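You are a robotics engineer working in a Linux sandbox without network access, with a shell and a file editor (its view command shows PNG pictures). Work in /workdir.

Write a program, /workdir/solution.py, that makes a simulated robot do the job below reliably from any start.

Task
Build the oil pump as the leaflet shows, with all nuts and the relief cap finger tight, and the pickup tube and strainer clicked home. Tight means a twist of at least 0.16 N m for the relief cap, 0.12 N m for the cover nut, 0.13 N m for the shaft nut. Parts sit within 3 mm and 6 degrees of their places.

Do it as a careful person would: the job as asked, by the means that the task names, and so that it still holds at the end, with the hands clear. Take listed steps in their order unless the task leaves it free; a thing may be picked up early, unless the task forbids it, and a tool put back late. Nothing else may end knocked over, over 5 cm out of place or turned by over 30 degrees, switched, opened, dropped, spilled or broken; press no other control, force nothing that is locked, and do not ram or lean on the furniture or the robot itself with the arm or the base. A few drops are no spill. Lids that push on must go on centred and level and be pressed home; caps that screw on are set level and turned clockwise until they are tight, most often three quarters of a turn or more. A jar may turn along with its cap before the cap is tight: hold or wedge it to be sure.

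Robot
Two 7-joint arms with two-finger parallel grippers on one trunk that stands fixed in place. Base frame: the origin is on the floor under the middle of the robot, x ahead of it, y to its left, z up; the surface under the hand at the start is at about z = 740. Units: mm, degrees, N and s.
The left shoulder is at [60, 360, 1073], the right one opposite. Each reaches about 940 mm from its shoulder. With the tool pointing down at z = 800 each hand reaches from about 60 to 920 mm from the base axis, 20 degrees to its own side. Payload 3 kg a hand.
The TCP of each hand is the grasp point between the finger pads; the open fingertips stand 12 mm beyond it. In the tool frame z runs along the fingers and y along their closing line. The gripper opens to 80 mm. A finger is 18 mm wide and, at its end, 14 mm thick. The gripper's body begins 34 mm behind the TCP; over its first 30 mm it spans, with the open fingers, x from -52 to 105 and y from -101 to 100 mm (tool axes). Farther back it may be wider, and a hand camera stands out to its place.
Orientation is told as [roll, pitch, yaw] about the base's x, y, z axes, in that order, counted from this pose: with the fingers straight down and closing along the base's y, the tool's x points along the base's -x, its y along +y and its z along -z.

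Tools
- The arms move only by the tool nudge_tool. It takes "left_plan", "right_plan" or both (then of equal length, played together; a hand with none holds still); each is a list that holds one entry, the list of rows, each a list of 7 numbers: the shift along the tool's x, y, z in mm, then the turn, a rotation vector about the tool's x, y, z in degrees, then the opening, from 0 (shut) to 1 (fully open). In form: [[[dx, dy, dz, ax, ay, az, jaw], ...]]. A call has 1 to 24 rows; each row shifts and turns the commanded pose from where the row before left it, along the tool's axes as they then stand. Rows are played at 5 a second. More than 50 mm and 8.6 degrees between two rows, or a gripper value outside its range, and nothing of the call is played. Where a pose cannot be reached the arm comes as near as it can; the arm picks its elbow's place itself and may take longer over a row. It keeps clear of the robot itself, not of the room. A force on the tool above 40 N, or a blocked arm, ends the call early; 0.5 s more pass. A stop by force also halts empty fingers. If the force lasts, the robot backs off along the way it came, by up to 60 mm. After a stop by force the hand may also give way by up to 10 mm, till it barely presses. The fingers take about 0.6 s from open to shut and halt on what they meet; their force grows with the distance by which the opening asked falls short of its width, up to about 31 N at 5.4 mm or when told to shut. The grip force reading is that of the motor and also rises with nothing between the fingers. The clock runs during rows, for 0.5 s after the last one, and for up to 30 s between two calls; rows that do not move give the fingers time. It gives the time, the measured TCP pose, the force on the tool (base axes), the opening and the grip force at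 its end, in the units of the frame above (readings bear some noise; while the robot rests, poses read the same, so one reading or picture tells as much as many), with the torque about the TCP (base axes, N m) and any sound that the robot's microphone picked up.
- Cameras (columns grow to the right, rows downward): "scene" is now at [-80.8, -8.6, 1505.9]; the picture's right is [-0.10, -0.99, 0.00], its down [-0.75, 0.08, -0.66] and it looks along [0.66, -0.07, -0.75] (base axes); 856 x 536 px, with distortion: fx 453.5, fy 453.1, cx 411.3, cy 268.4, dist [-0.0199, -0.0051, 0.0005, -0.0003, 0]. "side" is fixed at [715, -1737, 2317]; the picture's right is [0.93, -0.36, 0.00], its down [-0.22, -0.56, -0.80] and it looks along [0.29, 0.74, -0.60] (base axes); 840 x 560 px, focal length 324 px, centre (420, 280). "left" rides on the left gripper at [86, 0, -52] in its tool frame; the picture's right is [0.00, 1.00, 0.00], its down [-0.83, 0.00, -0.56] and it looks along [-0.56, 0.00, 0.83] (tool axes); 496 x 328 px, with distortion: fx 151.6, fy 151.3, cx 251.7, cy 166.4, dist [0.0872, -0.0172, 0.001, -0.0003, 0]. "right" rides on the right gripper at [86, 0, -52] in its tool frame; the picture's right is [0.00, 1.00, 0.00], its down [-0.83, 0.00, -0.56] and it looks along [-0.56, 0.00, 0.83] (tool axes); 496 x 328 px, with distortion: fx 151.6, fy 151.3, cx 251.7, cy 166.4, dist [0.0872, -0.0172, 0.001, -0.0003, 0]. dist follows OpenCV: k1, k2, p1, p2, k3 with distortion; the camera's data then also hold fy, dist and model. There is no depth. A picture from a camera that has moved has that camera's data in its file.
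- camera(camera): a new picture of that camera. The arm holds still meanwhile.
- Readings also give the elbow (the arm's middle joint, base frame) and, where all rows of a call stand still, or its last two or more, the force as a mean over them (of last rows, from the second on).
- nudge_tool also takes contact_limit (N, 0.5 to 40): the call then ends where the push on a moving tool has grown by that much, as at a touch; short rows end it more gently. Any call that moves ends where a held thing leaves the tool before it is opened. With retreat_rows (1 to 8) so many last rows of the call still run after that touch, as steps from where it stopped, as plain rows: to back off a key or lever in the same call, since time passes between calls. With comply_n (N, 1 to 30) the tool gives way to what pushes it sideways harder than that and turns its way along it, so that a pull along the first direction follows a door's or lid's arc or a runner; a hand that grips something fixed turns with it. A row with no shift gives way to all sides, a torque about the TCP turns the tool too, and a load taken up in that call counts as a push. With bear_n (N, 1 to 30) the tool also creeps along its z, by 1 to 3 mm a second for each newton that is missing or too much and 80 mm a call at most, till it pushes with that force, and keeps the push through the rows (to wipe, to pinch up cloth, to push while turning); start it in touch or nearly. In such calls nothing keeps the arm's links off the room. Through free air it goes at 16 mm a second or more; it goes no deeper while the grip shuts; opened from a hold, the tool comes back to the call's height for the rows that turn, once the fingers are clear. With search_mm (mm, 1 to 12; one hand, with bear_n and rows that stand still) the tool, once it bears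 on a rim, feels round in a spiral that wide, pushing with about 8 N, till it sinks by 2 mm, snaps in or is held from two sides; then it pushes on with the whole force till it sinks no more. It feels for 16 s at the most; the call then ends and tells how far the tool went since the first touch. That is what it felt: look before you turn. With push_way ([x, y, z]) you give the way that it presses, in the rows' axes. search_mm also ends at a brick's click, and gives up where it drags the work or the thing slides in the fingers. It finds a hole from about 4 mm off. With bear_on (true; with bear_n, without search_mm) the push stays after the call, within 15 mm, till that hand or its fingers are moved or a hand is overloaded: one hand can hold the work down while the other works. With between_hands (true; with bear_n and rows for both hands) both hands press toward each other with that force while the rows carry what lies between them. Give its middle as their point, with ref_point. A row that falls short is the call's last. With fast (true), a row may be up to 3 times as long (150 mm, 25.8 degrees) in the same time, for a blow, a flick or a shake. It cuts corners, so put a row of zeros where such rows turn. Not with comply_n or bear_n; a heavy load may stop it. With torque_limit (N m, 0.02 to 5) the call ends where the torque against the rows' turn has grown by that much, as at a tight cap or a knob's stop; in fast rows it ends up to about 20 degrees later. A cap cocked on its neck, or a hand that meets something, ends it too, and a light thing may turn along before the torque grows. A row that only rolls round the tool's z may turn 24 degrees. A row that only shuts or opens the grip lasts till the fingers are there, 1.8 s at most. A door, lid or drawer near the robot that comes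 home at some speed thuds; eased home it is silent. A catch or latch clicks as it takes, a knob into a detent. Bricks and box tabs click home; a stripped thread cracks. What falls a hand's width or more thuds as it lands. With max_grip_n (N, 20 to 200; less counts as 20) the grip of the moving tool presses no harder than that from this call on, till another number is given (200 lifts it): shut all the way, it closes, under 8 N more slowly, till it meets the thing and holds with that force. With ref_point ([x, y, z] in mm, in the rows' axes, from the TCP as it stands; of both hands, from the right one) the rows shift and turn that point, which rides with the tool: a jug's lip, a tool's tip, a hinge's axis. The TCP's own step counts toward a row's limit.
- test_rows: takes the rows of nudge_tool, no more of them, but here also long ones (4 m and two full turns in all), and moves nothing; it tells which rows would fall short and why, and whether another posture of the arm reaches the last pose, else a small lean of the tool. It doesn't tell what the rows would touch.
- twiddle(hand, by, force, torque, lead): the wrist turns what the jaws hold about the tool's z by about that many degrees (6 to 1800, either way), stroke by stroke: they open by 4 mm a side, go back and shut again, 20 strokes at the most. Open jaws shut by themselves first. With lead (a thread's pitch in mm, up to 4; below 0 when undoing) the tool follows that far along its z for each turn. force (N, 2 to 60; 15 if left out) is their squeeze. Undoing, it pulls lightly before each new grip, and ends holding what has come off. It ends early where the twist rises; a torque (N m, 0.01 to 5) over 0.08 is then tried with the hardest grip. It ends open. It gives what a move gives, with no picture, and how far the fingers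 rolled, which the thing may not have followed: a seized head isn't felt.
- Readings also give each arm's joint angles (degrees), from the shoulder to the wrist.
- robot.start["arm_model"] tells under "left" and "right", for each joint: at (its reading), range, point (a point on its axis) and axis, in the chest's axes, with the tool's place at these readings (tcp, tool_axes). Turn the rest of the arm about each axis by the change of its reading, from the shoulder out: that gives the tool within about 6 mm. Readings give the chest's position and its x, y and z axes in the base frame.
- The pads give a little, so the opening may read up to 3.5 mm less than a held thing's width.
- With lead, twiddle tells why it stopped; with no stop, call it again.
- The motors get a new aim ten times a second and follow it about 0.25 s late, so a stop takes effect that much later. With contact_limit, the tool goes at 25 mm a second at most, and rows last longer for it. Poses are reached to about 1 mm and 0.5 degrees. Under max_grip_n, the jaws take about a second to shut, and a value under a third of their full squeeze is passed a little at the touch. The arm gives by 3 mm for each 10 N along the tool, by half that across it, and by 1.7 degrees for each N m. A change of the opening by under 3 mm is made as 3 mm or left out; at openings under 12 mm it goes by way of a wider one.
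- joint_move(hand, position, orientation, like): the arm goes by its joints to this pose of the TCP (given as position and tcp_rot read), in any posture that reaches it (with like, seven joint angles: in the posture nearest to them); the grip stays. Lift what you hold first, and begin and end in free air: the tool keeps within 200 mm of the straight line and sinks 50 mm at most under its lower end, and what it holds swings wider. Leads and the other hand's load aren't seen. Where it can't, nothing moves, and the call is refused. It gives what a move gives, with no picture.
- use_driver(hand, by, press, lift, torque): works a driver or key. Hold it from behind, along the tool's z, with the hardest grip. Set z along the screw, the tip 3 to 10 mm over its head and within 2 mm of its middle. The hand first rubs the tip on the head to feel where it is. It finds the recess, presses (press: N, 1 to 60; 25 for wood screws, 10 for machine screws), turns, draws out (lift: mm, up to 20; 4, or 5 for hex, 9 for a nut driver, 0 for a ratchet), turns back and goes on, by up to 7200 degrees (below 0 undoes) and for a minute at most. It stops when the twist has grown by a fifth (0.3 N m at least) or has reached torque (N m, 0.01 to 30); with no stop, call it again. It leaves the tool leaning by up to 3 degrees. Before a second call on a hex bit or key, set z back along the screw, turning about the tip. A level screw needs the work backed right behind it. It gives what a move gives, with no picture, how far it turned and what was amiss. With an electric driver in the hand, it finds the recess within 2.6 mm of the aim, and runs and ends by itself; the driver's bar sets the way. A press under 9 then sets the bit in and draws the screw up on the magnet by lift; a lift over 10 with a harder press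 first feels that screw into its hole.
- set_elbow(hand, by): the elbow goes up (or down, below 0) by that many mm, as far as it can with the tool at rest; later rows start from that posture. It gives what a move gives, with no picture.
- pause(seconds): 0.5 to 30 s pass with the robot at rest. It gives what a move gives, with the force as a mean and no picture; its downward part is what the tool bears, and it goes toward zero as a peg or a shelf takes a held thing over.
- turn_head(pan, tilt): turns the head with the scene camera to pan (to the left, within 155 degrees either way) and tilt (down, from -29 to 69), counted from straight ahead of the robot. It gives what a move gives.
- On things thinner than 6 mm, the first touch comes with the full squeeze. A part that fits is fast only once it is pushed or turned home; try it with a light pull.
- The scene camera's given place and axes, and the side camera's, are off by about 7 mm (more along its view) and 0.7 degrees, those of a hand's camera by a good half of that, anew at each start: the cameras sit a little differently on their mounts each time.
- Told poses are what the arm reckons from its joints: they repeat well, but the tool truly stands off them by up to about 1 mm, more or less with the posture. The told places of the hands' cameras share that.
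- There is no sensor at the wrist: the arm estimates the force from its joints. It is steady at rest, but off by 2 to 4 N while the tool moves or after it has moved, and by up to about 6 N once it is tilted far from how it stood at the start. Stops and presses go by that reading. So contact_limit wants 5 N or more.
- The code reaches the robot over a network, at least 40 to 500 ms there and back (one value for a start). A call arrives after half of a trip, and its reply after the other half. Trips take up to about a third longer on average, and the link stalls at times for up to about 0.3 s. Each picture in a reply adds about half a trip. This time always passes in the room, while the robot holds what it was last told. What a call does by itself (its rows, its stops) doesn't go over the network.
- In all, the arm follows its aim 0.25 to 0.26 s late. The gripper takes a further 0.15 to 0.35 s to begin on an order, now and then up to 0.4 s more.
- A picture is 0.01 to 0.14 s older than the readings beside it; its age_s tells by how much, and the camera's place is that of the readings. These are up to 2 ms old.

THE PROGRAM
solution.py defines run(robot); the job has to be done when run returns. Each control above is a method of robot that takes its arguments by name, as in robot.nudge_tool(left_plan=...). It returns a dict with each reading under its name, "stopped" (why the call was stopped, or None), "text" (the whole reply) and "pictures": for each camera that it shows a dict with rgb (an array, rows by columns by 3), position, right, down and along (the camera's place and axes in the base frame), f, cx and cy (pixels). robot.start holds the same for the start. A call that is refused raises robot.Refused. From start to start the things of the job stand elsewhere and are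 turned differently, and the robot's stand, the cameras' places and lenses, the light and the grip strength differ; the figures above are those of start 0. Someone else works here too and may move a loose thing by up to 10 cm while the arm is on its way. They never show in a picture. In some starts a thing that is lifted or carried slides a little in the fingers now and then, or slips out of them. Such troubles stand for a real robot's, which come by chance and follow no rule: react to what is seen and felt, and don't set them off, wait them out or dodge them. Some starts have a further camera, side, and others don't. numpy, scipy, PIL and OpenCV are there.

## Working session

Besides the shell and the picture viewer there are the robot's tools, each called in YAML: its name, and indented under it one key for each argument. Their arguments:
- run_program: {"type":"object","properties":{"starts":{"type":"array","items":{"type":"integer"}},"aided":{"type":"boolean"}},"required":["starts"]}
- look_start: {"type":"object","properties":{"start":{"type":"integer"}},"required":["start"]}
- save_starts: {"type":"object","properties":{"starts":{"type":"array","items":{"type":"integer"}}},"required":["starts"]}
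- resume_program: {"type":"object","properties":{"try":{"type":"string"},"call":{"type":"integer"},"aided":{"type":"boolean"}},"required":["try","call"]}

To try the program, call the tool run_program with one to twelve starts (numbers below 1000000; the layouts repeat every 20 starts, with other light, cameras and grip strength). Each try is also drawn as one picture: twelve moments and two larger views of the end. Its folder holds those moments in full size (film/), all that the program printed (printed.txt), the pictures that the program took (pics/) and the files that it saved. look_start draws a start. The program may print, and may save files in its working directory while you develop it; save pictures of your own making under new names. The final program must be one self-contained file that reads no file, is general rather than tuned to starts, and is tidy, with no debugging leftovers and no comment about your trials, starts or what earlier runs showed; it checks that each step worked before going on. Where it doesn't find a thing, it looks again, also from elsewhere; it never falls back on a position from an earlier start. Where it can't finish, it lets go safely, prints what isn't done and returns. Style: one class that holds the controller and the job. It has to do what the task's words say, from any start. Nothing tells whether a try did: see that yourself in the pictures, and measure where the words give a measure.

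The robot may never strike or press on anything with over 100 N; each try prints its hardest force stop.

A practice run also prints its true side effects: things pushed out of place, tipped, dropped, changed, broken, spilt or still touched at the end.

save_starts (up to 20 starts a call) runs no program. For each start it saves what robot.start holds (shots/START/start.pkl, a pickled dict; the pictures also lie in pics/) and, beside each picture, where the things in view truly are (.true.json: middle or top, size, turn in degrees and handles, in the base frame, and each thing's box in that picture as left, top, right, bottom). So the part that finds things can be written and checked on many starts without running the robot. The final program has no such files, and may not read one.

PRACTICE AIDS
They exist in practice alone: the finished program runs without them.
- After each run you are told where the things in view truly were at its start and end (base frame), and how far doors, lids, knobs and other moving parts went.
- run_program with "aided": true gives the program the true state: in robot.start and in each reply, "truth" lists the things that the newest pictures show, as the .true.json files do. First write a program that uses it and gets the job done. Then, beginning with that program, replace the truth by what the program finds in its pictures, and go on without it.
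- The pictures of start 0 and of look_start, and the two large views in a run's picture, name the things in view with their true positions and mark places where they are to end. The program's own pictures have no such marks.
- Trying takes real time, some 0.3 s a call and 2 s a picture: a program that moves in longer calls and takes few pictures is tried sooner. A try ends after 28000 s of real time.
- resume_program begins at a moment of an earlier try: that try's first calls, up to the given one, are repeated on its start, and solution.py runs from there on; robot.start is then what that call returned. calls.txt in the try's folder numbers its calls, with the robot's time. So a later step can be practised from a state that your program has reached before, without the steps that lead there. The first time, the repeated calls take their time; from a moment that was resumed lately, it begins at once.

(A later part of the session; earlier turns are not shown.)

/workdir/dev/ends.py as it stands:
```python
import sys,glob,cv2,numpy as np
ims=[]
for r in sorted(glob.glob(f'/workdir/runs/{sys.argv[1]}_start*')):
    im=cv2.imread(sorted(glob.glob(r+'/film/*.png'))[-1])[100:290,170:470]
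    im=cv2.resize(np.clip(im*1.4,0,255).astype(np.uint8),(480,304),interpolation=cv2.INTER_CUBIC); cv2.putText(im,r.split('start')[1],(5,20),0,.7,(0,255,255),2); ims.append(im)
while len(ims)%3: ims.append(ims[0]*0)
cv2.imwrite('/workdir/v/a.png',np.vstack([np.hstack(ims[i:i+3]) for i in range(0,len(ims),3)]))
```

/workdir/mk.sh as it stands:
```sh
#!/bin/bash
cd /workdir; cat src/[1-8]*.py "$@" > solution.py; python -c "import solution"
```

```bash
cd /workdir && sed -i 's/\btrials\b/matches/g' src/*.py && ./mk.sh && awk 'length>120' src/*.py; grep -n "\bmatches\b" solution.py; diff <(sed 's/\btrials\b/matches/g' /tmp/solution_045.py) solution.py && echo same
```

```text
278:    """The rough pose of the body, but for half a turn, and how well it matches the picture."""
519:    period, matches = KINDS[name].period, []
529:        matches.append(found)
530:    found = max(matches, key=lambda part: part.score)
614:    """The best matches of a kind at a lump, standing or fallen, for each floor that it may have there."""
630:    """A part that was taken to stand, or the same as a fallen one if that matches much better."""
657:    def matches(lumps, names, fallen):
670:        accept(matches(spots(views, "wood", bench), ["rack"], False), 0.35)
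679:    accept(matches(lumps, ["cover"], False), 0.35)
680:    accept(matches(lumps, ["tube"], True), 0.5)
682:        accept([reconsidered(views, part) for part in matches(lumps, set(KINDS) - {"cover"}, False)], 0.52)
683:    accept(matches(lumps, KINDS, False) + matches(lumps, KINDS, True), poorest)
802:    """As refine, but a part that matches poorly is also sought further off and lying otherwise, beside these pieces."""
807:    matches = [best_pose([view], part.name, middle_of(part), 20, [tilt], part.floor)
809:    best = max(matches, key=lambda trial: trial.score + 0.1 * (trial.tilt == part.tilt))
same
```

```bash
cd /workdir && sed -i 's/key=lambda trial: trial.score + 0.1 \* (trial.tilt == part.tilt)/key=lambda match: match.score + 0.1 * (match.tilt == part.tilt)/' src/45_close.py && ./mk.sh && grep -n -i "trial" solution.py; cp solution.py /tmp/solution_046.py; rm -rf /tmp/src046; cp -r src /tmp/src046
```

```text
(no output)
```

run_program:
  starts: [444,445,446,447,448,449,450,451,452,453,454,455]

```text
start 444: the program ran to its end; ended at 1734 s after 814 calls; force stops 1, the hardest at 40 N; side effects: none; picture: runs/046_start444/film.png
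truly, at the start (base frame, mm): oil pump body middle [627.0, -121.0, 772.0], turned 69.0 degrees; dowel middle [638.0, 255.0, 765.0], turned -90.0 degrees; dowel middle [638.0, 205.0, 765.0], turned -90.0 degrees; long-shaft gear middle [517.0, 61.0, 790.0], turned 3.0 degrees; short-shaft gear middle [461.0, 152.0, 773.0], turned -4.0 degrees; relief plunger middle [443.0, 76.0, 753.0], turned 82.0 degrees; relief spring middle [786.0, 238.0, 758.0], turned 156.0 degrees; pump cover middle [755.0, -377.0, 752.0], turned -9.0 degrees; flanged bush middle [532.0, 128.0, 752.0], turned -130.0 degrees; flanged bush middle [756.0, -2.0, 752.0], turned 84.0 degrees; drive gear middle [501.0, -293.0, 750.0], turned -61.0 degrees; relief cap middle [570.0, 297.0, 755.0], turned 103.0 degrees; cover nut middle [743.0, -237.0, 745.0], turned -83.0 degrees; cover nut middle [560.0, -441.0, 745.0], turned -131.0 degrees; cover nut middle [485.0, -66.0, 745.0], turned -54.0 degrees; cover nut middle [439.0, -79.0, 745.0], turned 38.0 degrees
truly, at the end (base frame, mm): oil pump body middle [625.0, -120.0, 772.0], turned 70.0 degrees; dowel middle [598.0, -192.0, 776.0], turned -80.0 degrees; pump cover middle [617.0, -141.0, 792.0], turned 70.0 degrees; drive gear middle [611.0, -158.0, 822.0], turned -38.0 degrees; relief cap middle [651.0, -51.0, 796.0], turned 111.0 degrees; cover nut middle [561.0, -182.0, 796.0], turned -138.0 degrees; cover nut middle [600.0, -75.0, 796.0], turned -109.0 degrees; cover nut middle [634.0, -209.0, 796.0], turned 51.0 degrees; shaft nut middle [611.0, -158.0, 837.0], turned -54.0 degrees; pickup tube middle [591.0, -116.0, 832.0], turned -82.0 degrees; strainer middle [591.0, -116.0, 870.0], turned 88.0 degrees; turbine shaft middle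 [510.0, -900.0, 836.0], turned -90.0 degrees
tube: the fingers did not close on it
tube: the fingers did not close on it
The pump is built.

start 445: the program ran to its end; ended at 1612 s after 696 calls; force stops 0; side effects: none; picture: runs/046_start445/film.png
truly, at the start (base frame, mm): oil pump body middle [545.0, 28.0, 772.0], turned -170.0 degrees; dowel middle [631.0, 338.0, 765.0], turned -91.0 degrees; dowel middle [630.0, 288.0, 765.0], turned -91.0 degrees; long-shaft gear middle [494.0, 308.0, 790.0], turned 22.0 degrees; short-shaft gear middle [450.0, 189.0, 773.0], turned 57.0 degrees; relief plunger middle [697.0, 46.0, 753.0], turned 96.0 degrees; relief spring middle [412.0, -13.0, 758.0], turned -26.0 degrees; pump cover middle [737.0, -255.0, 752.0], turned -114.0 degrees; flanged bush middle [556.0, 145.0, 752.0], turned 86.0 degrees; flanged bush middle [536.0, 404.0, 752.0], turned 100.0 degrees; drive gear middle [728.0, -93.0, 750.0], turned 169.0 degrees; relief cap middle [513.0, -172.0, 755.0], turned -85.0 degrees; cover nut middle [589.0, -106.0, 745.0], turned 38.0 degrees; cover nut middle [541.0, -404.0, 745.0], turned -151.0 degrees; cover nut middle [612.0, -351.0, 745.0], turned 67.0 degrees; cover nut middle [470.0, -76.0, 745.0], turned -34.0 degrees
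truly, at the end (base frame, mm): oil pump body middle [545.0, 29.0, 772.0], turned -170.0 degrees; dowel middle [512.0, 32.0, 775.0], turned -90.0 degrees; dowel middle [620.0, 42.0, 775.0], turned -92.0 degrees; pump cover middle [567.0, 33.0, 792.0], turned -170.0 degrees; flanged bush middle [550.0, 30.0, 799.0], turned -14.0 degrees; flanged bush middle [585.0, 36.0, 799.0], turned 67.0 degrees; drive gear middle [585.0, 36.0, 822.0], turned 146.0 degrees; relief cap middle [472.0, 16.0, 796.0], turned -70.0 degrees; cover nut middle [617.0, 81.0, 796.0], turned -2.0 degrees; cover nut middle [630.0, 4.0, 796.0], turned -133.0 degrees; cover nut middle [518.0, -16.0, 796.0], turned 67.0 degrees; cover nut middle [504.0, 61.0, 796.0], turned 46.0 degrees; shaft nut middle [585.0, 36.0, 837.0], turned -48.0 degrees; pickup tube middle [558.0, -2.0, 832.0], turned -129.0 degrees; strainer middle [558.0, -2.0, 870.0], turned 8.0 degrees; turbine shaft middle [510.0, -850.0, 836.0], turned -90.0 degrees
The pump is built.

start 446: the program ran to its end; ended at 1687 s after 773 calls; force stops 0; side effects: none; picture: runs/046_start446/film.png
truly, at the start (base frame, mm): oil pump body middle [614.0, -53.0, 772.0], turned -89.0 degrees; dowel middle [630.0, 322.0, 765.0], turned -96.0 degrees; dowel middle [624.0, 272.0, 765.0], turned -96.0 degrees; long-shaft gear middle [518.0, 166.0, 790.0], turned 126.0 degrees; short-shaft gear middle [738.0, -55.0, 773.0], turned -16.0 degrees; relief plunger middle [758.0, 133.0, 753.0], turned -24.0 degrees; relief spring middle [507.0, -126.0, 758.0], turned -81.0 degrees; pump cover middle [673.0, -297.0, 752.0], turned -178.0 degrees; flanged bush middle [467.0, 244.0, 752.0], turned 125.0 degrees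; flanged bush middle [549.0, 78.0, 752.0], turned -138.0 degrees; drive gear middle [758.0, -163.0, 750.0], turned -63.0 degrees; relief cap middle [857.0, 294.0, 755.0], turned 128.0 degrees; cover nut middle [469.0, 28.0, 745.0], turned -40.0 degrees; cover nut middle [443.0, -22.0, 745.0], turned -133.0 degrees; cover nut middle [645.0, -469.0, 745.0], turned -164.0 degrees; cover nut middle [465.0, -182.0, 745.0], turned 132.0 degrees
truly, at the end (base frame, mm): oil pump body middle [613.0, -54.0, 772.0], turned -89.0 degrees; long-shaft gear middle [612.0, -13.0, 795.0], turned 81.0 degrees; short-shaft gear middle [612.0, -49.0, 778.0], turned 15.0 degrees; pump cover middle [612.0, -30.0, 792.0], turned -89.0 degrees; flanged bush middle [613.0, -48.0, 799.0], turned 173.0 degrees; drive gear middle [612.0, -13.0, 822.0], turned -103.0 degrees; relief cap middle [614.0, -128.0, 796.0], turned 151.0 degrees; cover nut middle [575.0, -88.0, 796.0], turned 9.0 degrees; cover nut middle [650.0, 27.0, 796.0], turned -171.0 degrees; cover nut middle [572.0, 25.0, 796.0], turned -101.0 degrees; cover nut middle [653.0, -87.0, 796.0], turned 149.0 degrees; shaft nut middle [612.0, -13.0, 837.0], turned 63.0 degrees; pickup tube middle [646.0, -45.0, 832.0], turned -179.0 degrees; strainer middle [646.0, -45.0, 870.0], turned 32.0 degrees; turbine shaft middle [510.0, -850.0, 836.0], turned -90.0 degrees; shaft stand middle [510.0, -850.0, 750.0], turned -90.0 degrees
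plunger: it slipped out of the fingers
The pump is built.

start 447: the program ran to its end; ended at 2387 s after 1002 calls; force stops 0; side effects: none; picture: runs/046_start447/film.png
truly, at the start (base frame, mm): oil pump body middle [492.0, -110.0, 772.0], turned -90.0 degrees; dowel middle [589.0, 225.0, 765.0], turned -82.0 degrees; dowel middle [596.0, 176.0, 765.0], turned -82.0 degrees; long-shaft gear middle [439.0, 102.0, 790.0], turned -157.0 degrees; short-shaft gear middle [336.0, -38.0, 773.0], turned -5.0 degrees; relief plunger middle [598.0, -224.0, 753.0], turned 159.0 degrees; relief spring middle [600.0, -296.0, 758.0], turned -106.0 degrees; pump cover middle [417.0, -332.0, 752.0], turned -78.0 degrees; flanged bush middle [365.0, 19.0, 752.0], turned 108.0 degrees; flanged bush middle [483.0, 25.0, 752.0], turned 149.0 degrees; drive gear middle [634.0, -114.0, 750.0], turned 161.0 degrees; relief cap middle [377.0, -126.0, 755.0], turned -142.0 degrees; cover nut middle [542.0, -306.0, 745.0], turned -144.0 degrees; cover nut middle [384.0, -190.0, 745.0], turned 83.0 degrees; cover nut middle [530.0, -601.0, 745.0], turned -110.0 degrees; cover nut middle [533.0, -438.0, 745.0], turned 103.0 degrees
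truly, at the end (base frame, mm): oil pump body middle [492.0, -110.0, 772.0], turned -90.0 degrees; dowel middle [492.0, -33.0, 775.0], turned -62.0 degrees; dowel middle [483.0, -141.0, 775.0], turned -15.0 degrees; short-shaft gear middle [492.0, -105.0, 778.0], turned -117.0 degrees; pump cover middle [492.0, -87.0, 792.0], turned -90.0 degrees; flanged bush middle [492.0, -105.0, 799.0], turned 101.0 degrees; drive gear middle [491.0, -69.0, 822.0], turned 97.0 degrees; relief cap middle [491.0, -184.0, 796.0], turned -110.0 degrees; cover nut middle [531.0, -144.0, 796.0], turned -156.0 degrees; cover nut middle [453.0, -30.0, 796.0], turned 76.0 degrees; cover nut middle [453.0, -144.0, 796.0], turned -117.0 degrees; cover nut middle [531.0, -30.0, 796.0], turned 64.0 degrees; shaft nut middle [491.0, -69.0, 837.0], turned 175.0 degrees; pickup tube middle [525.0, -103.0, 832.0], turned -89.0 degrees; strainer middle [525.0, -103.0, 870.0], turned -35.0 degrees; tray middle [680.0, 670.0, 757.0], turned -90.0 degrees
short gear: it is no longer where it was seen
short gear: the left arm did not arrive: out of reach
short gear: it was not found
short gear: there is no way to take it
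long gear: it did not go in
long gear: it did not go in
long gear: it slipped out of the fingers
spring: it slipped out of the fingers
The pump is built.

start 448: the program ran to its end; ended at 1688 s after 764 calls; force stops 1, the hardest at 40 N; side effects: none; picture: runs/046_start448/film.png
truly, at the start (base frame, mm): oil pump body middle [449.0, -90.0, 772.0], turned -3.0 degrees; dowel middle [488.0, 305.0, 765.0], turned -90.0 degrees; dowel middle [488.0, 255.0, 765.0], turned -90.0 degrees; long-shaft gear middle [516.0, 77.0, 790.0], turned -174.0 degrees; short-shaft gear middle [560.0, 392.0, 773.0], turned 156.0 degrees; relief plunger middle [649.0, 307.0, 753.0], turned 86.0 degrees; relief spring middle [365.0, 165.0, 758.0], turned -133.0 degrees; pump cover middle [553.0, -285.0, 752.0], turned -92.0 degrees; flanged bush middle [424.0, 374.0, 752.0], turned -175.0 degrees; flanged bush middle [365.0, 220.0, 752.0], turned 178.0 degrees; drive gear middle [367.0, -207.0, 750.0], turned -108.0 degrees; relief cap middle [352.0, 40.0, 755.0], turned -111.0 degrees; cover nut middle [447.0, 74.0, 745.0], turned 124.0 degrees; cover nut middle [305.0, -105.0, 745.0], turned 94.0 degrees; cover nut middle [653.0, -303.0, 745.0], turned 82.0 degrees; cover nut middle [446.0, -315.0, 745.0], turned 57.0 degrees
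truly, at the end (base frame, mm): oil pump body middle [447.0, -92.0, 772.0], turned -3.0 degrees; dowel middle [478.0, -103.0, 775.0], turned -71.0 degrees; dowel middle [370.0, -88.0, 775.0], turned -67.0 degrees; long-shaft gear middle [406.0, -90.0, 795.0], turned 140.0 degrees; short-shaft gear middle [442.0, -92.0, 778.0], turned -162.0 degrees; pump cover middle [424.0, -91.0, 792.0], turned -3.0 degrees; flanged bush middle [406.0, -90.0, 799.0], turned 121.0 degrees; flanged bush middle [442.0, -92.0, 799.0], turned 154.0 degrees; drive gear middle [406.0, -90.0, 822.0], turned -35.0 degrees; relief cap middle [521.0, -96.0, 796.0], turned -143.0 degrees; cover nut middle [483.0, -55.0, 796.0], turned 119.0 degrees; cover nut middle [479.0, -133.0, 796.0], turned -25.0 degrees; cover nut middle [369.0, -49.0, 796.0], turned 155.0 degrees; cover nut middle [365.0, -127.0, 796.0], turned 46.0 degrees; shaft nut middle [406.0, -90.0, 837.0], turned -119.0 degrees; pickup tube middle [441.0, -59.0, 832.0], turned -112.0 degrees
bush: it is no longer where it was seen
The pump is built.

start 449: the program ran to its end; ended at 1691 s after 721 calls; force stops 1, the hardest at 40 N; side effects: none; picture: runs/046_start449/film.png
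truly, at the start (base frame, mm): oil pump body middle [487.0, -118.0, 772.0], turned -154.0 degrees; dowel middle [522.0, 366.0, 765.0], turned -88.0 degrees; dowel middle [524.0, 316.0, 765.0], turned -88.0 degrees; long-shaft gear middle [727.0, 264.0, 790.0], turned -87.0 degrees; short-shaft gear middle [677.0, 3.0, 773.0], turned 57.0 degrees; relief plunger middle [853.0, 304.0, 753.0], turned 55.0 degrees; relief spring middle [507.0, 102.0, 758.0], turned -82.0 degrees; pump cover middle [674.0, -305.0, 752.0], turned 87.0 degrees; flanged bush middle [419.0, 246.0, 752.0], turned -46.0 degrees; flanged bush middle [557.0, 16.0, 752.0], turned 169.0 degrees; drive gear middle [436.0, 63.0, 750.0], turned -118.0 degrees; relief cap middle [742.0, 129.0, 755.0], turned 132.0 degrees; cover nut middle [748.0, -111.0, 745.0], turned 60.0 degrees; cover nut middle [410.0, -358.0, 745.0], turned 60.0 degrees; cover nut middle [510.0, -279.0, 745.0], turned -145.0 degrees; cover nut middle [643.0, -149.0, 745.0], turned -180.0 degrees
truly, at the end (base frame, mm): oil pump body middle [483.0, -118.0, 772.0], turned -157.0 degrees; dowel middle [451.0, -122.0, 775.0], turned -95.0 degrees; dowel middle [554.0, -87.0, 775.0], turned -97.0 degrees; short-shaft gear middle [488.0, -116.0, 778.0], turned 118.0 degrees; pump cover middle [505.0, -109.0, 792.0], turned -157.0 degrees; flanged bush middle [488.0, -116.0, 799.0], turned -138.0 degrees; drive gear middle [520.0, -102.0, 822.0], turned -164.0 degrees; relief cap middle [416.0, -147.0, 796.0], turned 163.0 degrees; cover nut middle [437.0, -96.0, 796.0], turned 174.0 degrees; cover nut middle [572.0, -122.0, 796.0], turned 55.0 degrees; cover nut middle [468.0, -167.0, 796.0], turned -165.0 degrees; cover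 nut middle [541.0, -50.0, 796.0], turned 126.0 degrees; shaft nut middle [521.0, -102.0, 837.0], turned 21.0 degrees; pickup tube middle [504.0, -145.0, 832.0], turned 90.0 degrees; strainer middle [504.0, -145.0, 870.0], turned -71.0 degrees; turbine shaft middle [460.0, -800.0, 836.0], turned -90.0 degrees
The pump is built.

start 450: the program ran to its end; ended at 2121 s after 1005 calls; force stops 0; side effects: none; picture: runs/046_start450/film.png
truly, at the start (base frame, mm): oil pump body middle [707.0, -81.0, 772.0], turned -128.0 degrees; dowel middle [609.0, 240.0, 765.0], turned -98.0 degrees; dowel middle [603.0, 190.0, 765.0], turned -98.0 degrees; long-shaft gear middle [468.0, 266.0, 790.0], turned -98.0 degrees; short-shaft gear middle [551.0, -53.0, 773.0], turned -85.0 degrees; relief plunger middle [777.0, 224.0, 753.0], turned -3.0 degrees; relief spring middle [461.0, -1.0, 758.0], turned 0.0 degrees; pump cover middle [634.0, -494.0, 752.0], turned 5.0 degrees; flanged bush middle [496.0, -46.0, 752.0], turned -82.0 degrees; flanged bush middle [455.0, 209.0, 752.0], turned -53.0 degrees; drive gear middle [649.0, -361.0, 750.0], turned 160.0 degrees; relief cap middle [477.0, -116.0, 755.0], turned 52.0 degrees; cover nut middle [562.0, -401.0, 745.0], turned 179.0 degrees; cover nut middle [451.0, -256.0, 745.0], turned 99.0 degrees; cover nut middle [520.0, -176.0, 745.0], turned -141.0 degrees; cover nut middle [683.0, -257.0, 745.0], turned 26.0 degrees
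truly, at the end (base frame, mm): oil pump body middle [707.0, -86.0, 772.0], turned -129.0 degrees; long-shaft gear middle [733.0, -54.0, 795.0], turned -135.0 degrees; short-shaft gear middle [710.0, -82.0, 778.0], turned -70.0 degrees; pump cover middle [721.0, -69.0, 792.0], turned -129.0 degrees; flanged bush middle [710.0, -82.0, 799.0], turned -43.0 degrees; drive gear middle [732.0, -55.0, 822.0], turned 47.0 degrees; relief cap middle [661.0, -144.0, 796.0], turned 91.0 degrees; cover nut middle [788.0, -48.0, 796.0], turned 149.0 degrees; cover nut middle [727.0, 1.0, 796.0], turned 100.0 degrees; cover nut middle [716.0, -137.0, 796.0], turned -132.0 degrees; cover nut middle [655.0, -88.0, 796.0], turned -31.0 degrees; shaft nut middle [733.0, -54.0, 838.0], turned 0.0 degrees; pickup tube middle [738.0, -101.0, 832.0], turned -72.0 degrees; strainer middle [738.0, -101.0, 870.0], turned 86.0 degrees; turbine shaft middle [510.0, -900.0, 836.0], turned -90.0 degrees
shaft nut: it did not go in
shaft nut: it slipped out of the fingers
shaft nut: it did not get tight
The pump is built.

start 451: the program ran to its end; ended at 1693 s after 788 calls; force stops 1, the hardest at 40 N; side effects: none; picture: runs/046_start451/film.png
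truly, at the start (base frame, mm): oil pump body middle [685.0, -114.0, 772.0], turned -78.0 degrees; dowel middle [581.0, 221.0, 765.0], turned -95.0 degrees; dowel middle [576.0, 171.0, 765.0], turned -95.0 degrees; long-shaft gear middle [437.0, 215.0, 790.0], turned -98.0 degrees; short-shaft gear middle [567.0, -114.0, 773.0], turned 112.0 degrees; relief plunger middle [505.0, 228.0, 753.0], turned 97.0 degrees; relief spring middle [768.0, 150.0, 758.0], turned 97.0 degrees; pump cover middle [704.0, -494.0, 752.0], turned 42.0 degrees; flanged bush middle [459.0, -41.0, 752.0], turned 21.0 degrees; flanged bush middle [409.0, -89.0, 752.0], turned 7.0 degrees; drive gear middle [567.0, -309.0, 750.0], turned -160.0 degrees; relief cap middle [438.0, 95.0, 755.0], turned 0.0 degrees; cover nut middle [478.0, -127.0, 745.0], turned 153.0 degrees; cover nut middle [742.0, -286.0, 745.0], turned -120.0 degrees; cover nut middle [687.0, -258.0, 745.0], turned -88.0 degrees; cover nut middle [642.0, -245.0, 745.0], turned -84.0 degrees
truly, at the end (base frame, mm): oil pump body middle [685.0, -114.0, 772.0], turned -78.0 degrees; pump cover middle [680.0, -92.0, 792.0], turned -78.0 degrees; flanged bush middle [684.0, -109.0, 799.0], turned -69.0 degrees; drive gear middle [677.0, -73.0, 822.0], turned -143.0 degrees; relief cap middle [701.0, -186.0, 796.0], turned 22.0 degrees; cover nut middle [730.0, -139.0, 796.0], turned 124.0 degrees; cover nut middle [630.0, -44.0, 796.0], turned -92.0 degrees; cover nut middle [706.0, -27.0, 796.0], turned -161.0 degrees; cover nut middle [654.0, -155.0, 796.0], turned -102.0 degrees; shaft nut middle [676.0, -74.0, 837.0], turned -40.0 degrees; pickup tube middle [715.0, -99.0, 832.0], turned 148.0 degrees; strainer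 middle [715.0, -99.0, 870.0], turned -29.0 degrees
bush: it slipped out of the fingers
The pump is built.

start 452: the program ran to its end; ended at 1579 s after 792 calls; force stops 0; side effects: none; picture: runs/046_start452/film.png
truly, at the start (base frame, mm): oil pump body middle [510.0, -193.0, 772.0], turned -90.0 degrees; dowel middle [471.0, 114.0, 765.0], turned -99.0 degrees; dowel middle [464.0, 65.0, 765.0], turned -99.0 degrees; long-shaft gear middle [410.0, 208.0, 790.0], turned -101.0 degrees; short-shaft gear middle [613.0, -81.0, 773.0], turned -77.0 degrees; relief plunger middle [474.0, 180.0, 753.0], turned -46.0 degrees; relief spring middle [522.0, 210.0, 758.0], turned 150.0 degrees; pump cover middle [667.0, -257.0, 752.0], turned 91.0 degrees; flanged bush middle [378.0, 144.0, 752.0], turned -155.0 degrees; flanged bush middle [636.0, 118.0, 752.0], turned 172.0 degrees; drive gear middle [653.0, -459.0, 750.0], turned -24.0 degrees; relief cap middle [401.0, -280.0, 755.0], turned -11.0 degrees; cover nut middle [416.0, -339.0, 745.0], turned -128.0 degrees; cover nut middle [386.0, -213.0, 745.0], turned -125.0 degrees; cover nut middle [572.0, -419.0, 745.0], turned 133.0 degrees; cover nut middle [572.0, -534.0, 745.0], turned -64.0 degrees
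truly, at the end (base frame, mm): oil pump body middle [508.0, -193.0, 772.0], turned -91.0 degrees; dowel middle [499.0, -224.0, 775.0], turned -87.0 degrees; long-shaft gear middle [509.0, -153.0, 795.0], turned -173.0 degrees; short-shaft gear middle [508.0, -188.0, 778.0], turned -24.0 degrees; pump cover middle [508.0, -171.0, 792.0], turned -91.0 degrees; flanged bush middle [508.0, -188.0, 799.0], turned 171.0 degrees; drive gear middle [509.0, -153.0, 822.0], turned 2.0 degrees; relief cap middle [507.0, -267.0, 796.0], turned 128.0 degrees; cover nut middle [469.0, -227.0, 796.0], turned -172.0 degrees; cover nut middle [471.0, -113.0, 796.0], turned -163.0 degrees; cover nut middle [547.0, -228.0, 796.0], turned 148.0 degrees; cover nut middle [549.0, -114.0, 796.0], turned -51.0 degrees; shaft nut middle [509.0, -153.0, 837.0], turned 137.0 degrees; pickup tube middle [541.0, -186.0, 832.0], turned 106.0 degrees; strainer middle [541.0, -186.0, 870.0], turned -84.0 degrees; tray middle [680.0, 620.0, 757.0], turned -90.0 degrees
The pump is built.

start 453: the program ran to its end; ended at 1561 s after 724 calls; force stops 0; side effects: none; picture: runs/046_start453/film.png
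truly, at the start (base frame, mm): oil pump body middle [610.0, 7.0, 772.0], turned -90.0 degrees; dowel middle [638.0, 355.0, 765.0], turned -90.0 degrees; dowel middle [638.0, 305.0, 765.0], turned -90.0 degrees; long-shaft gear middle [578.0, 134.0, 790.0], turned 86.0 degrees; short-shaft gear middle [777.0, 295.0, 773.0], turned -74.0 degrees; relief plunger middle [754.0, -23.0, 753.0], turned 47.0 degrees; relief spring middle [739.0, 140.0, 758.0], turned -75.0 degrees; pump cover middle [744.0, -195.0, 752.0], turned 57.0 degrees; flanged bush middle [497.0, 274.0, 752.0], turned -146.0 degrees; flanged bush middle [748.0, 435.0, 752.0], turned 102.0 degrees; drive gear middle [520.0, -178.0, 750.0], turned -94.0 degrees; relief cap middle [494.0, 95.0, 755.0], turned 16.0 degrees; cover nut middle [473.0, -391.0, 745.0], turned -111.0 degrees; cover nut middle [708.0, -38.0, 745.0], turned 109.0 degrees; cover nut middle [476.0, -12.0, 745.0], turned 51.0 degrees; cover nut middle [513.0, -82.0, 745.0], turned 40.0 degrees
truly, at the end (base frame, mm): oil pump body middle [609.0, 6.0, 772.0], turned -90.0 degrees; dowel middle [600.0, -25.0, 775.0], turned -89.0 degrees; long-shaft gear middle [609.0, 47.0, 795.0], turned -6.0 degrees; short-shaft gear middle [609.0, 11.0, 778.0], turned -13.0 degrees; pump cover middle [610.0, 29.0, 792.0], turned -90.0 degrees; flanged bush middle [610.0, 47.0, 799.0], turned -146.0 degrees; flanged bush middle [609.0, 11.0, 799.0], turned 89.0 degrees; drive gear middle [609.0, 47.0, 822.0], turned 170.0 degrees; relief cap middle [609.0, -68.0, 796.0], turned -171.0 degrees; cover nut middle [648.0, -28.0, 796.0], turned -93.0 degrees; cover nut middle [570.0, -28.0, 796.0], turned 7.0 degrees; cover nut middle [570.0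, 86.0, 796.0], turned 17.0 degrees; cover nut middle [648.0, 86.0, 796.0], turned -113.0 degrees; shaft nut middle [609.0, 47.0, 837.0], turned 114.0 degrees; pickup tube middle [643.0, 14.0, 832.0], turned -170.0 degrees; strainer middle [643.0, 14.0, 870.0], turned 5.0 degrees
The pump is built.

start 454: the program ran to its end; ended at 1655 s after 783 calls; force stops 0; side effects: none; picture: runs/046_start454/film.png
truly, at the start (base frame, mm): oil pump body middle [521.0, -60.0, 772.0], turned -87.0 degrees; dowel middle [585.0, 280.0, 765.0], turned -95.0 degrees; dowel middle [581.0, 230.0, 765.0], turned -95.0 degrees; long-shaft gear middle [663.0, -33.0, 790.0], turned -74.0 degrees; short-shaft gear middle [732.0, -76.0, 773.0], turned -118.0 degrees; relief plunger middle [609.0, -250.0, 753.0], turned 174.0 degrees; relief spring middle [571.0, -192.0, 758.0], turned 177.0 degrees; pump cover middle [711.0, -440.0, 752.0], turned -175.0 degrees; flanged bush middle [469.0, 204.0, 752.0], turned -39.0 degrees; flanged bush middle [777.0, 164.0, 752.0], turned -170.0 degrees; drive gear middle [679.0, -284.0, 750.0], turned 119.0 degrees; relief cap middle [617.0, -171.0, 755.0], turned -99.0 degrees; cover nut middle [499.0, -367.0, 745.0], turned 82.0 degrees; cover nut middle [475.0, -251.0, 745.0], turned 150.0 degrees; cover nut middle [522.0, -412.0, 745.0], turned 65.0 degrees; cover nut middle [413.0, -207.0, 745.0], turned -141.0 degrees
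truly, at the end (base frame, mm): oil pump body middle [521.0, -61.0, 772.0], turned -87.0 degrees; dowel middle [513.0, -92.0, 775.0], turned -91.0 degrees; dowel middle [516.0, 16.0, 775.0], turned -61.0 degrees; long-shaft gear middle [518.0, -20.0, 795.0], turned -134.0 degrees; short-shaft gear middle [520.0, -56.0, 778.0], turned 18.0 degrees; pump cover middle [519.0, -38.0, 792.0], turned -87.0 degrees; flanged bush middle [520.0, -56.0, 799.0], turned 174.0 degrees; drive gear middle [518.0, -20.0, 822.0], turned 49.0 degrees; relief cap middle [525.0, -135.0, 796.0], turned -47.0 degrees; cover nut middle [555.0, 21.0, 796.0], turned 11.0 degrees; cover nut middle [561.0, -93.0, 796.0], turned 150.0 degrees; cover nut middle [484.0, -97.0, 796.0], turned 72.0 degrees; cover nut middle [477.0, 17.0, 796.0], turned -40.0 degrees; shaft nut middle [518.0, -20.0, 838.0], turned 47.0 degrees; pickup tube middle [553.0, -51.0, 832.0], turned 114.0 degrees; strainer middle [553.0, -51.0, 870.0], turned 21.0 degrees
drive gear: it is no longer where it was seen
The pump is built.

start 455: the program ran to its end; ended at 1728 s after 733 calls; force stops 0; side effects: none; picture: runs/046_start455/film.png
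truly, at the start (base frame, mm): oil pump body middle [537.0, 42.0, 772.0], turned -87.0 degrees; dowel middle [591.0, 371.0, 765.0], turned -89.0 degrees; dowel middle [592.0, 321.0, 765.0], turned -89.0 degrees; long-shaft gear middle [817.0, 348.0, 790.0], turned -75.0 degrees; short-shaft gear middle [719.0, 127.0, 773.0], turned 85.0 degrees; relief plunger middle [714.0, 12.0, 753.0], turned 33.0 degrees; relief spring middle [490.0, 169.0, 758.0], turned 115.0 degrees; pump cover middle [617.0, -192.0, 752.0], turned -43.0 degrees; flanged bush middle [434.0, 325.0, 752.0], turned 97.0 degrees; flanged bush middle [471.0, 256.0, 752.0], turned 101.0 degrees; drive gear middle [397.0, 55.0, 750.0], turned -146.0 degrees; relief cap middle [646.0, 11.0, 755.0], turned 64.0 degrees; cover nut middle [681.0, -41.0, 745.0], turned 180.0 degrees; cover nut middle [397.0, -166.0, 745.0], turned 115.0 degrees; cover nut middle [635.0, -318.0, 745.0], turned 176.0 degrees; cover nut middle [592.0, -340.0, 745.0], turned -133.0 degrees
truly, at the end (base frame, mm): oil pump body middle [535.0, 41.0, 772.0], turned -87.0 degrees; dowel middle [528.0, 9.0, 775.0], turned -5.0 degrees; long-shaft gear middle [533.0, 82.0, 795.0], turned -153.0 degrees; short-shaft gear middle [535.0, 46.0, 778.0], turned 143.0 degrees; pump cover middle [533.0, 64.0, 792.0], turned -87.0 degrees; flanged bush middle [535.0, 46.0, 799.0], turned 89.0 degrees; drive gear middle [533.0, 82.0, 822.0], turned 22.0 degrees; relief cap middle [540.0, -33.0, 796.0], turned 73.0 degrees; cover nut middle [498.0, 5.0, 796.0], turned -174.0 degrees; cover nut middle [576.0, 9.0, 796.0], turned 70.0 degrees; cover nut middle [492.0, 118.0, 796.0], turned -44.0 degrees; cover nut middle [570.0,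 123.0, 796.0], turned -175.0 degrees; shaft nut middle [533.0, 82.0, 837.0], turned 14.0 degrees; pickup tube middle [567.0, 51.0, 832.0], turned -167.0 degrees; strainer middle [567.0, 51.0, 870.0], turned 3.0 degrees; turbine shaft middle [460.0, -800.0, 836.0], turned -90.0 degrees
dowel: it slipped out of the fingers
The pump is built.
```

```bash
cd /workdir && python dev/ends.py 046; ls runs/046_start450/pics | tail -30 | tr '\n' ' '; echo; ls runs/046_start447/pics | tr '\n' ' ' | cut -c1-100; grep -n camera runs/046_start450/calls.txt | tail -22 | tr '\n' ';'; cat dev/crop.py
```

```text
389_right.json 389_right.png 467_right.json 467_right.png 469_right.json 469_right.png 473_right.json 473_right.png 560_right.json 560_right.png 562_right.json 562_right.png 566_right.json 566_right.png 655_right.json 655_right.png 657_right.json 657_right.png 661_right.json 661_right.png 679_right.json 679_right.png 681_right.json 681_right.png 685_right.json 685_right.png 705_right.json 705_right.png 858_right.json 858_right.png 
000_left.json 000_left.png 000_right.json 000_right.png 000_scene.json 000_scene.png 004_left.json 0
416:416 925.2 s camera;418:418 928.1 s camera;422:422 935.0 s camera;505:505 1133.7 s camera;507:507 1135.5 s camera;511:511 1141.7 s camera;597:597 1341.7 s camera;599:599 1344.3 s camera;603:603 1350.6 s camera;620:620 1385.6 s camera;622:622 1388.0 s camera;626:626 1394.7 s camera;644:644 1516.1 s camera;795:795 1761.2 s camera;940:940 2002.1 s camera;942:942 2005.9 s camera;953:953 2035.9 s camera;957:957 2044.0 s camera;960:960 2048.5 s camera;980:980 2082.6 s camera;982:982 2085.2 s camera;984:984 2087.6 s camera;exec(open('/workdir/dev/t.py').read())
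import json
r=sys.argv[1]; C=np.array(eval(sys.argv[2]),float); ims=[]
for n in sys.argv[3:]:
    f=glob.glob(f'/workdir/runs/{r}/pics/{int(n):03d}_*.png')[0]; d=json.load(open(f[:-4]+'.json')); d['rgb']=cv2.imread(f)[...,::-1]
    v=make_view(d); z=(C-v.place)@v.axes[2]; half=min(95*v.focal[0]/z,150); im=show(v,C,half,200/half)[:398,:398].copy()
    cv2.putText(im,str(n),(5,20),0,.7,(255,255,0),2); ims.append(im)
mont(ims,4)
```

View /workdir/v/a.png

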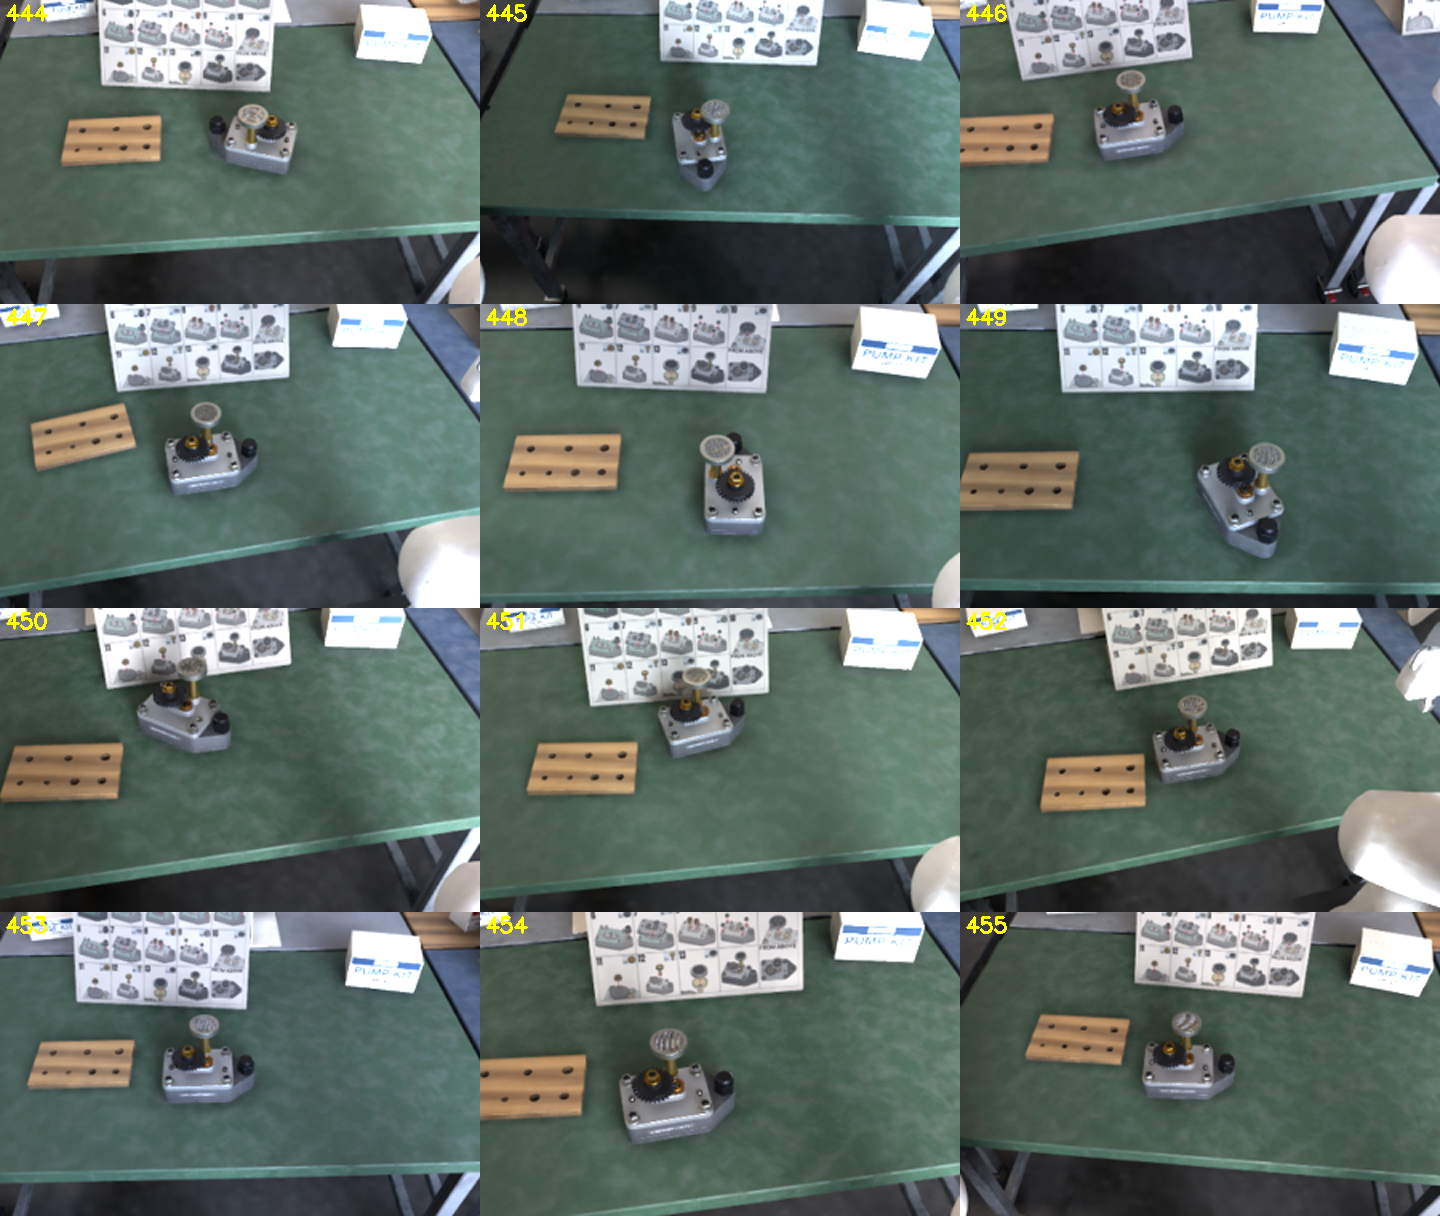

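```bash
cd /workdir && grep -n camera runs/046_start447/calls.txt | awk '{printf "%s@%s ",$1,$2}' | sed 's/[0-9]*://g' | cut -c1-2200; echo; ls runs/046_start447/pics/*.png | xargs -n1 basename | sed 's/.png//; s/left/l/; s/right/r/' | tr '\n' ' '; echo; sed -n 622,650p runs/046_start450/calls.txt | awk '{printf "%s@%s ",$1,$2}'
```

```text
3@5.7 5@8.6 7@11.6 9@14.5 11@17.5 13@20.4 16@29.4 18@31.5 20@34.8 22@37.7 24@40.8 26@42.9 28@49.3 30@54.1 32@55.9 34@59.2 36@64.5 39@74.3 41@76.2 43@79.6 45@84.9 47@90.7 49@94.5 51@96.8 53@100.5 55@102.8 57@107.1 60@116.4 63@122.9 65@125.2 67@130.1 69@133.2 71@138.2 74@176.0 76@178.2 80@185.0 90@208.2 92@211.2 96@220.7 107@244.6 110@250.7 112@252.9 115@260.6 117@263.5 121@280.0 123@284.0 133@307.4 136@310.9 141@321.5 146@336.8 148@339.0 150@341.2 152@343.2 154@345.5 156@348.2 158@350.6 160@352.9 162@355.3 164@358.2 166@360.5 168@363.7 171@374.2 173@377.4 175@379.5 177@381.7 179@384.5 181@386.6 183@388.7 185@392.9 187@397.7 189@400.1 191@402.4 193@404.6 195@414.9 198@421.4 200@423.6 202@425.9 205@430.5 207@432.6 209@434.9 211@438.6 213@441.6 215@446.5 217@448.6 219@450.7 222@455.1 224@458.1 226@460.3 228@464.2 230@466.6 232@470.8 234@473.0 236@475.9 238@479.1 240@482.0 242@484.3 245@490.5 251@510.6 253@513.5 255@516.4 257@518.9 259@522.6 261@524.5 263@527.4 265@529.5 267@531.9 269@534.8 271@537.0 273@539.7 276@550.4 278@553.0 280@555.3 282@557.4 284@560.4 286@563.3 288@565.5 290@567.8 292@570.1 294@572.5 296@574.9 298@577.0 302@589.3 304@592.4 308@601.2 318@624.9 320@627.5 325@637.8 347@771.8 349@774.4 353@783.0 374@913.0 376@915.3 382@926.5 385@929.7 387@932.6 389@935.4 391@944.1 393@946.5 398@957.1 412@992.2 414@994.3 418@1000.7 424@1012.5 426@1014.7 432@1025.2 434@1027.5 436@1029.7 438@1032.6 440@1039.3 442@1041.4 446@1048.1 456@1067.7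 458@1070.2 462@1076.8 495@1167.5 497@1173.6 499@1175.4 511@1203.5 513@1206.0 517@1212.1 529@1241.8 532@1248.4 537@1258.3 550@1306.4 552@1308.5 556@1316.2 630@1507.6 632@1511.5 636@1517.9 711@1701.7 713@1703.7 717@1710.3 787@1885.6 789@1888.0 793@1895.0 875@2094.4 877@2097.2 881@2104.5 894@2133.2 896@2135.3 900@2142.7 946@2281.1 948@2284.7 957@2307.3 961@2313.3 963@2316.6 981@2349.3 983@2352.9 985@2357.7 

000_l 000_r 000_scene 004_l 006_l 009_l 011_l 014_l 016_l 020_r 023_r 025_r 028_r 030_r 033_r 036_scene 038_r 041_r 043_r 046_r 050_l 052_l 055_l 058_l 061_l 063_l 066_l 068_l 071_l 073_l 077_r 081_r 083_r 086_r 088_r 091_r 095_l 097_l 1013_l 1015_l 1024_r 1028_r 102_l 1030_r 1049_r 1051_r 1053_r 114_l 116_l 121_l 133_l 137_l 139_l 143_r 145_r 150_l 152_l 163_l 167_l 172_l 178_l 180_l 182_l 184_l 186_l 188_l 191_l 193_l 195_l 197_l 199_l 201_l 205_r 207_r 209_r 211_r 213_r 215_r 217_r 220_r 222_r 224_r 226_r 228_r 231_r 234_r 236_r 238_r 241_r 243_r 245_r 248_r 250_r 252_r 254_r 256_r 259_l 261_l 263_l 266_l 268_l 270_l 272_l 274_l 276_l 278_l 280_l 284_l 290_l 292_l 295_l 297_l 299_l 301_l 303_l 305_l 307_l 309_l 311_l 313_l 317_r 319_r 321_r 323_r 325_r 327_r 329_r 331_r 333_r 335_r 338_r 340_r 344_l 346_l 350_l 361_l 363_l 369_l 394_l 396_l 400_l 424_l 426_l 432_l 435_l 437_l 439_l 441_l 443_l 448_l 463_r 465_r 469_r 475_r 478_r 484_r 486_r 488_r 490_r 492_r 494_r 498_r 509_r 511_r 515_r 549_r 551_r 553_r 566_r 568_r 572_r 584_l 587_l 593_l 606_r 608_r 612_r 689_l 691_l 695_l 772_r 774_r 779_r 850_r 852_r 856_r 940_r 942_r 946_r 960_r 962_r 966_r 
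622@1388.0 623@1389.8 624@1391.6 625@1394.5 626@1394.7 627@1396.4 628@1397.7 629@1399.9 630@1417.2 631@1418.8 632@1436.1 633@1437.6 634@1454.9 635@1456.3 636@1473.2 637@1474.7 638@1492.1 639@1493.7 640@1511.0 641@1512.4 642@1514.3 643@1515.9 644@1516.1 645@1517.9 646@1520.2 647@1521.6 648@1523.3 649@1529.6 650@1530.7 
```

View /workdir/runs/046_start447/film.png

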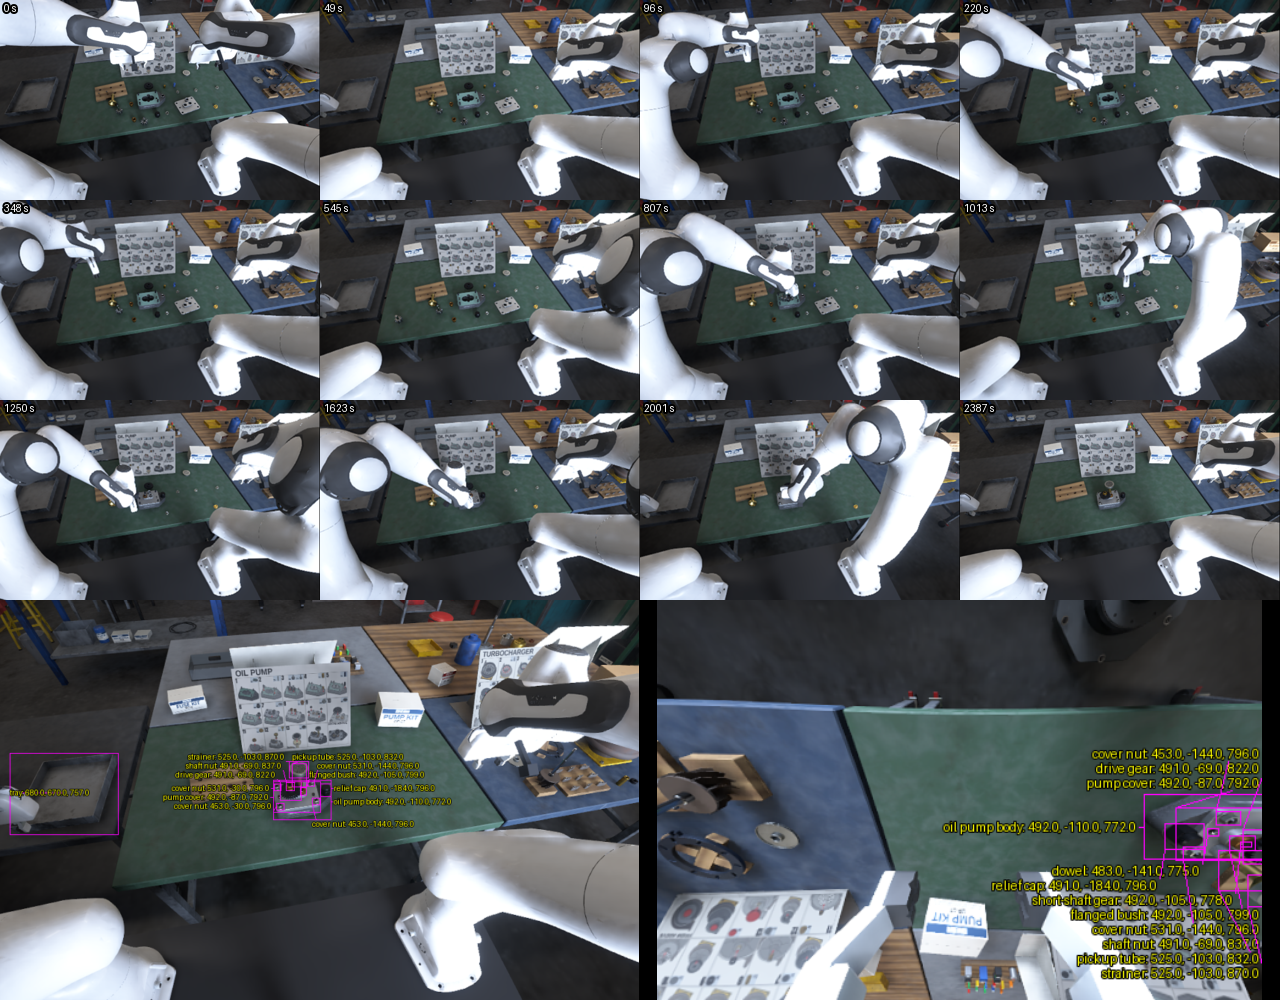

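```bash
cd /workdir && python dev/crop.py 046_start447 "492,-87,785" 350 369 400 432 448 469 ; cp v/a.png v/b.png; sed -n 325,400p runs/046_start447/calls.txt | awk '{printf "%s@%s%s ",$1,$2,($4=="nudge_tool"?"":":"$4)}'; python dev/crop.py 046_start447 "439,102,790" 361 363
```

```text
325@637.8:camera 326@641.6 327@643.0 328@644.6 329@662.0 330@663.6 331@681.0 332@682.6 333@700.0 334@701.5 335@718.9 336@720.5 337@737.7 338@739.2 339@756.6 340@758.7 341@761.0 342@762.0 343@763.7 344@765.0 345@766.6 346@771.4 347@771.8:camera 348@774.1 349@774.4:camera 350@777.8 351@779.4 352@782.7 353@783.0:camera 354@786.9 355@788.3 356@789.8 357@807.3 358@808.9 359@826.3 360@827.8 361@845.0 362@846.5 363@863.9 364@865.5 365@883.1 366@884.6 367@898.6 368@900.7 369@904.0 370@905.7 371@907.1 372@908.8 373@912.6 374@913.0:camera 375@915.0 376@915.3:camera 377@918.7 378@920.5 379@922.1 380@924.1 381@926.2 382@926.5:camera 383@928.3 384@929.5:set_elbow 385@929.7:camera 386@932.3 387@932.6:camera 388@935.1 389@935.4:camera 390@943.8 391@944.1:camera 392@946.2 393@946.5:camera 394@950.1 395@951.7 396@955.7 397@956.8:set_elbow 398@957.1:camera 399@961.7 400@963.2:set_elbow 
```

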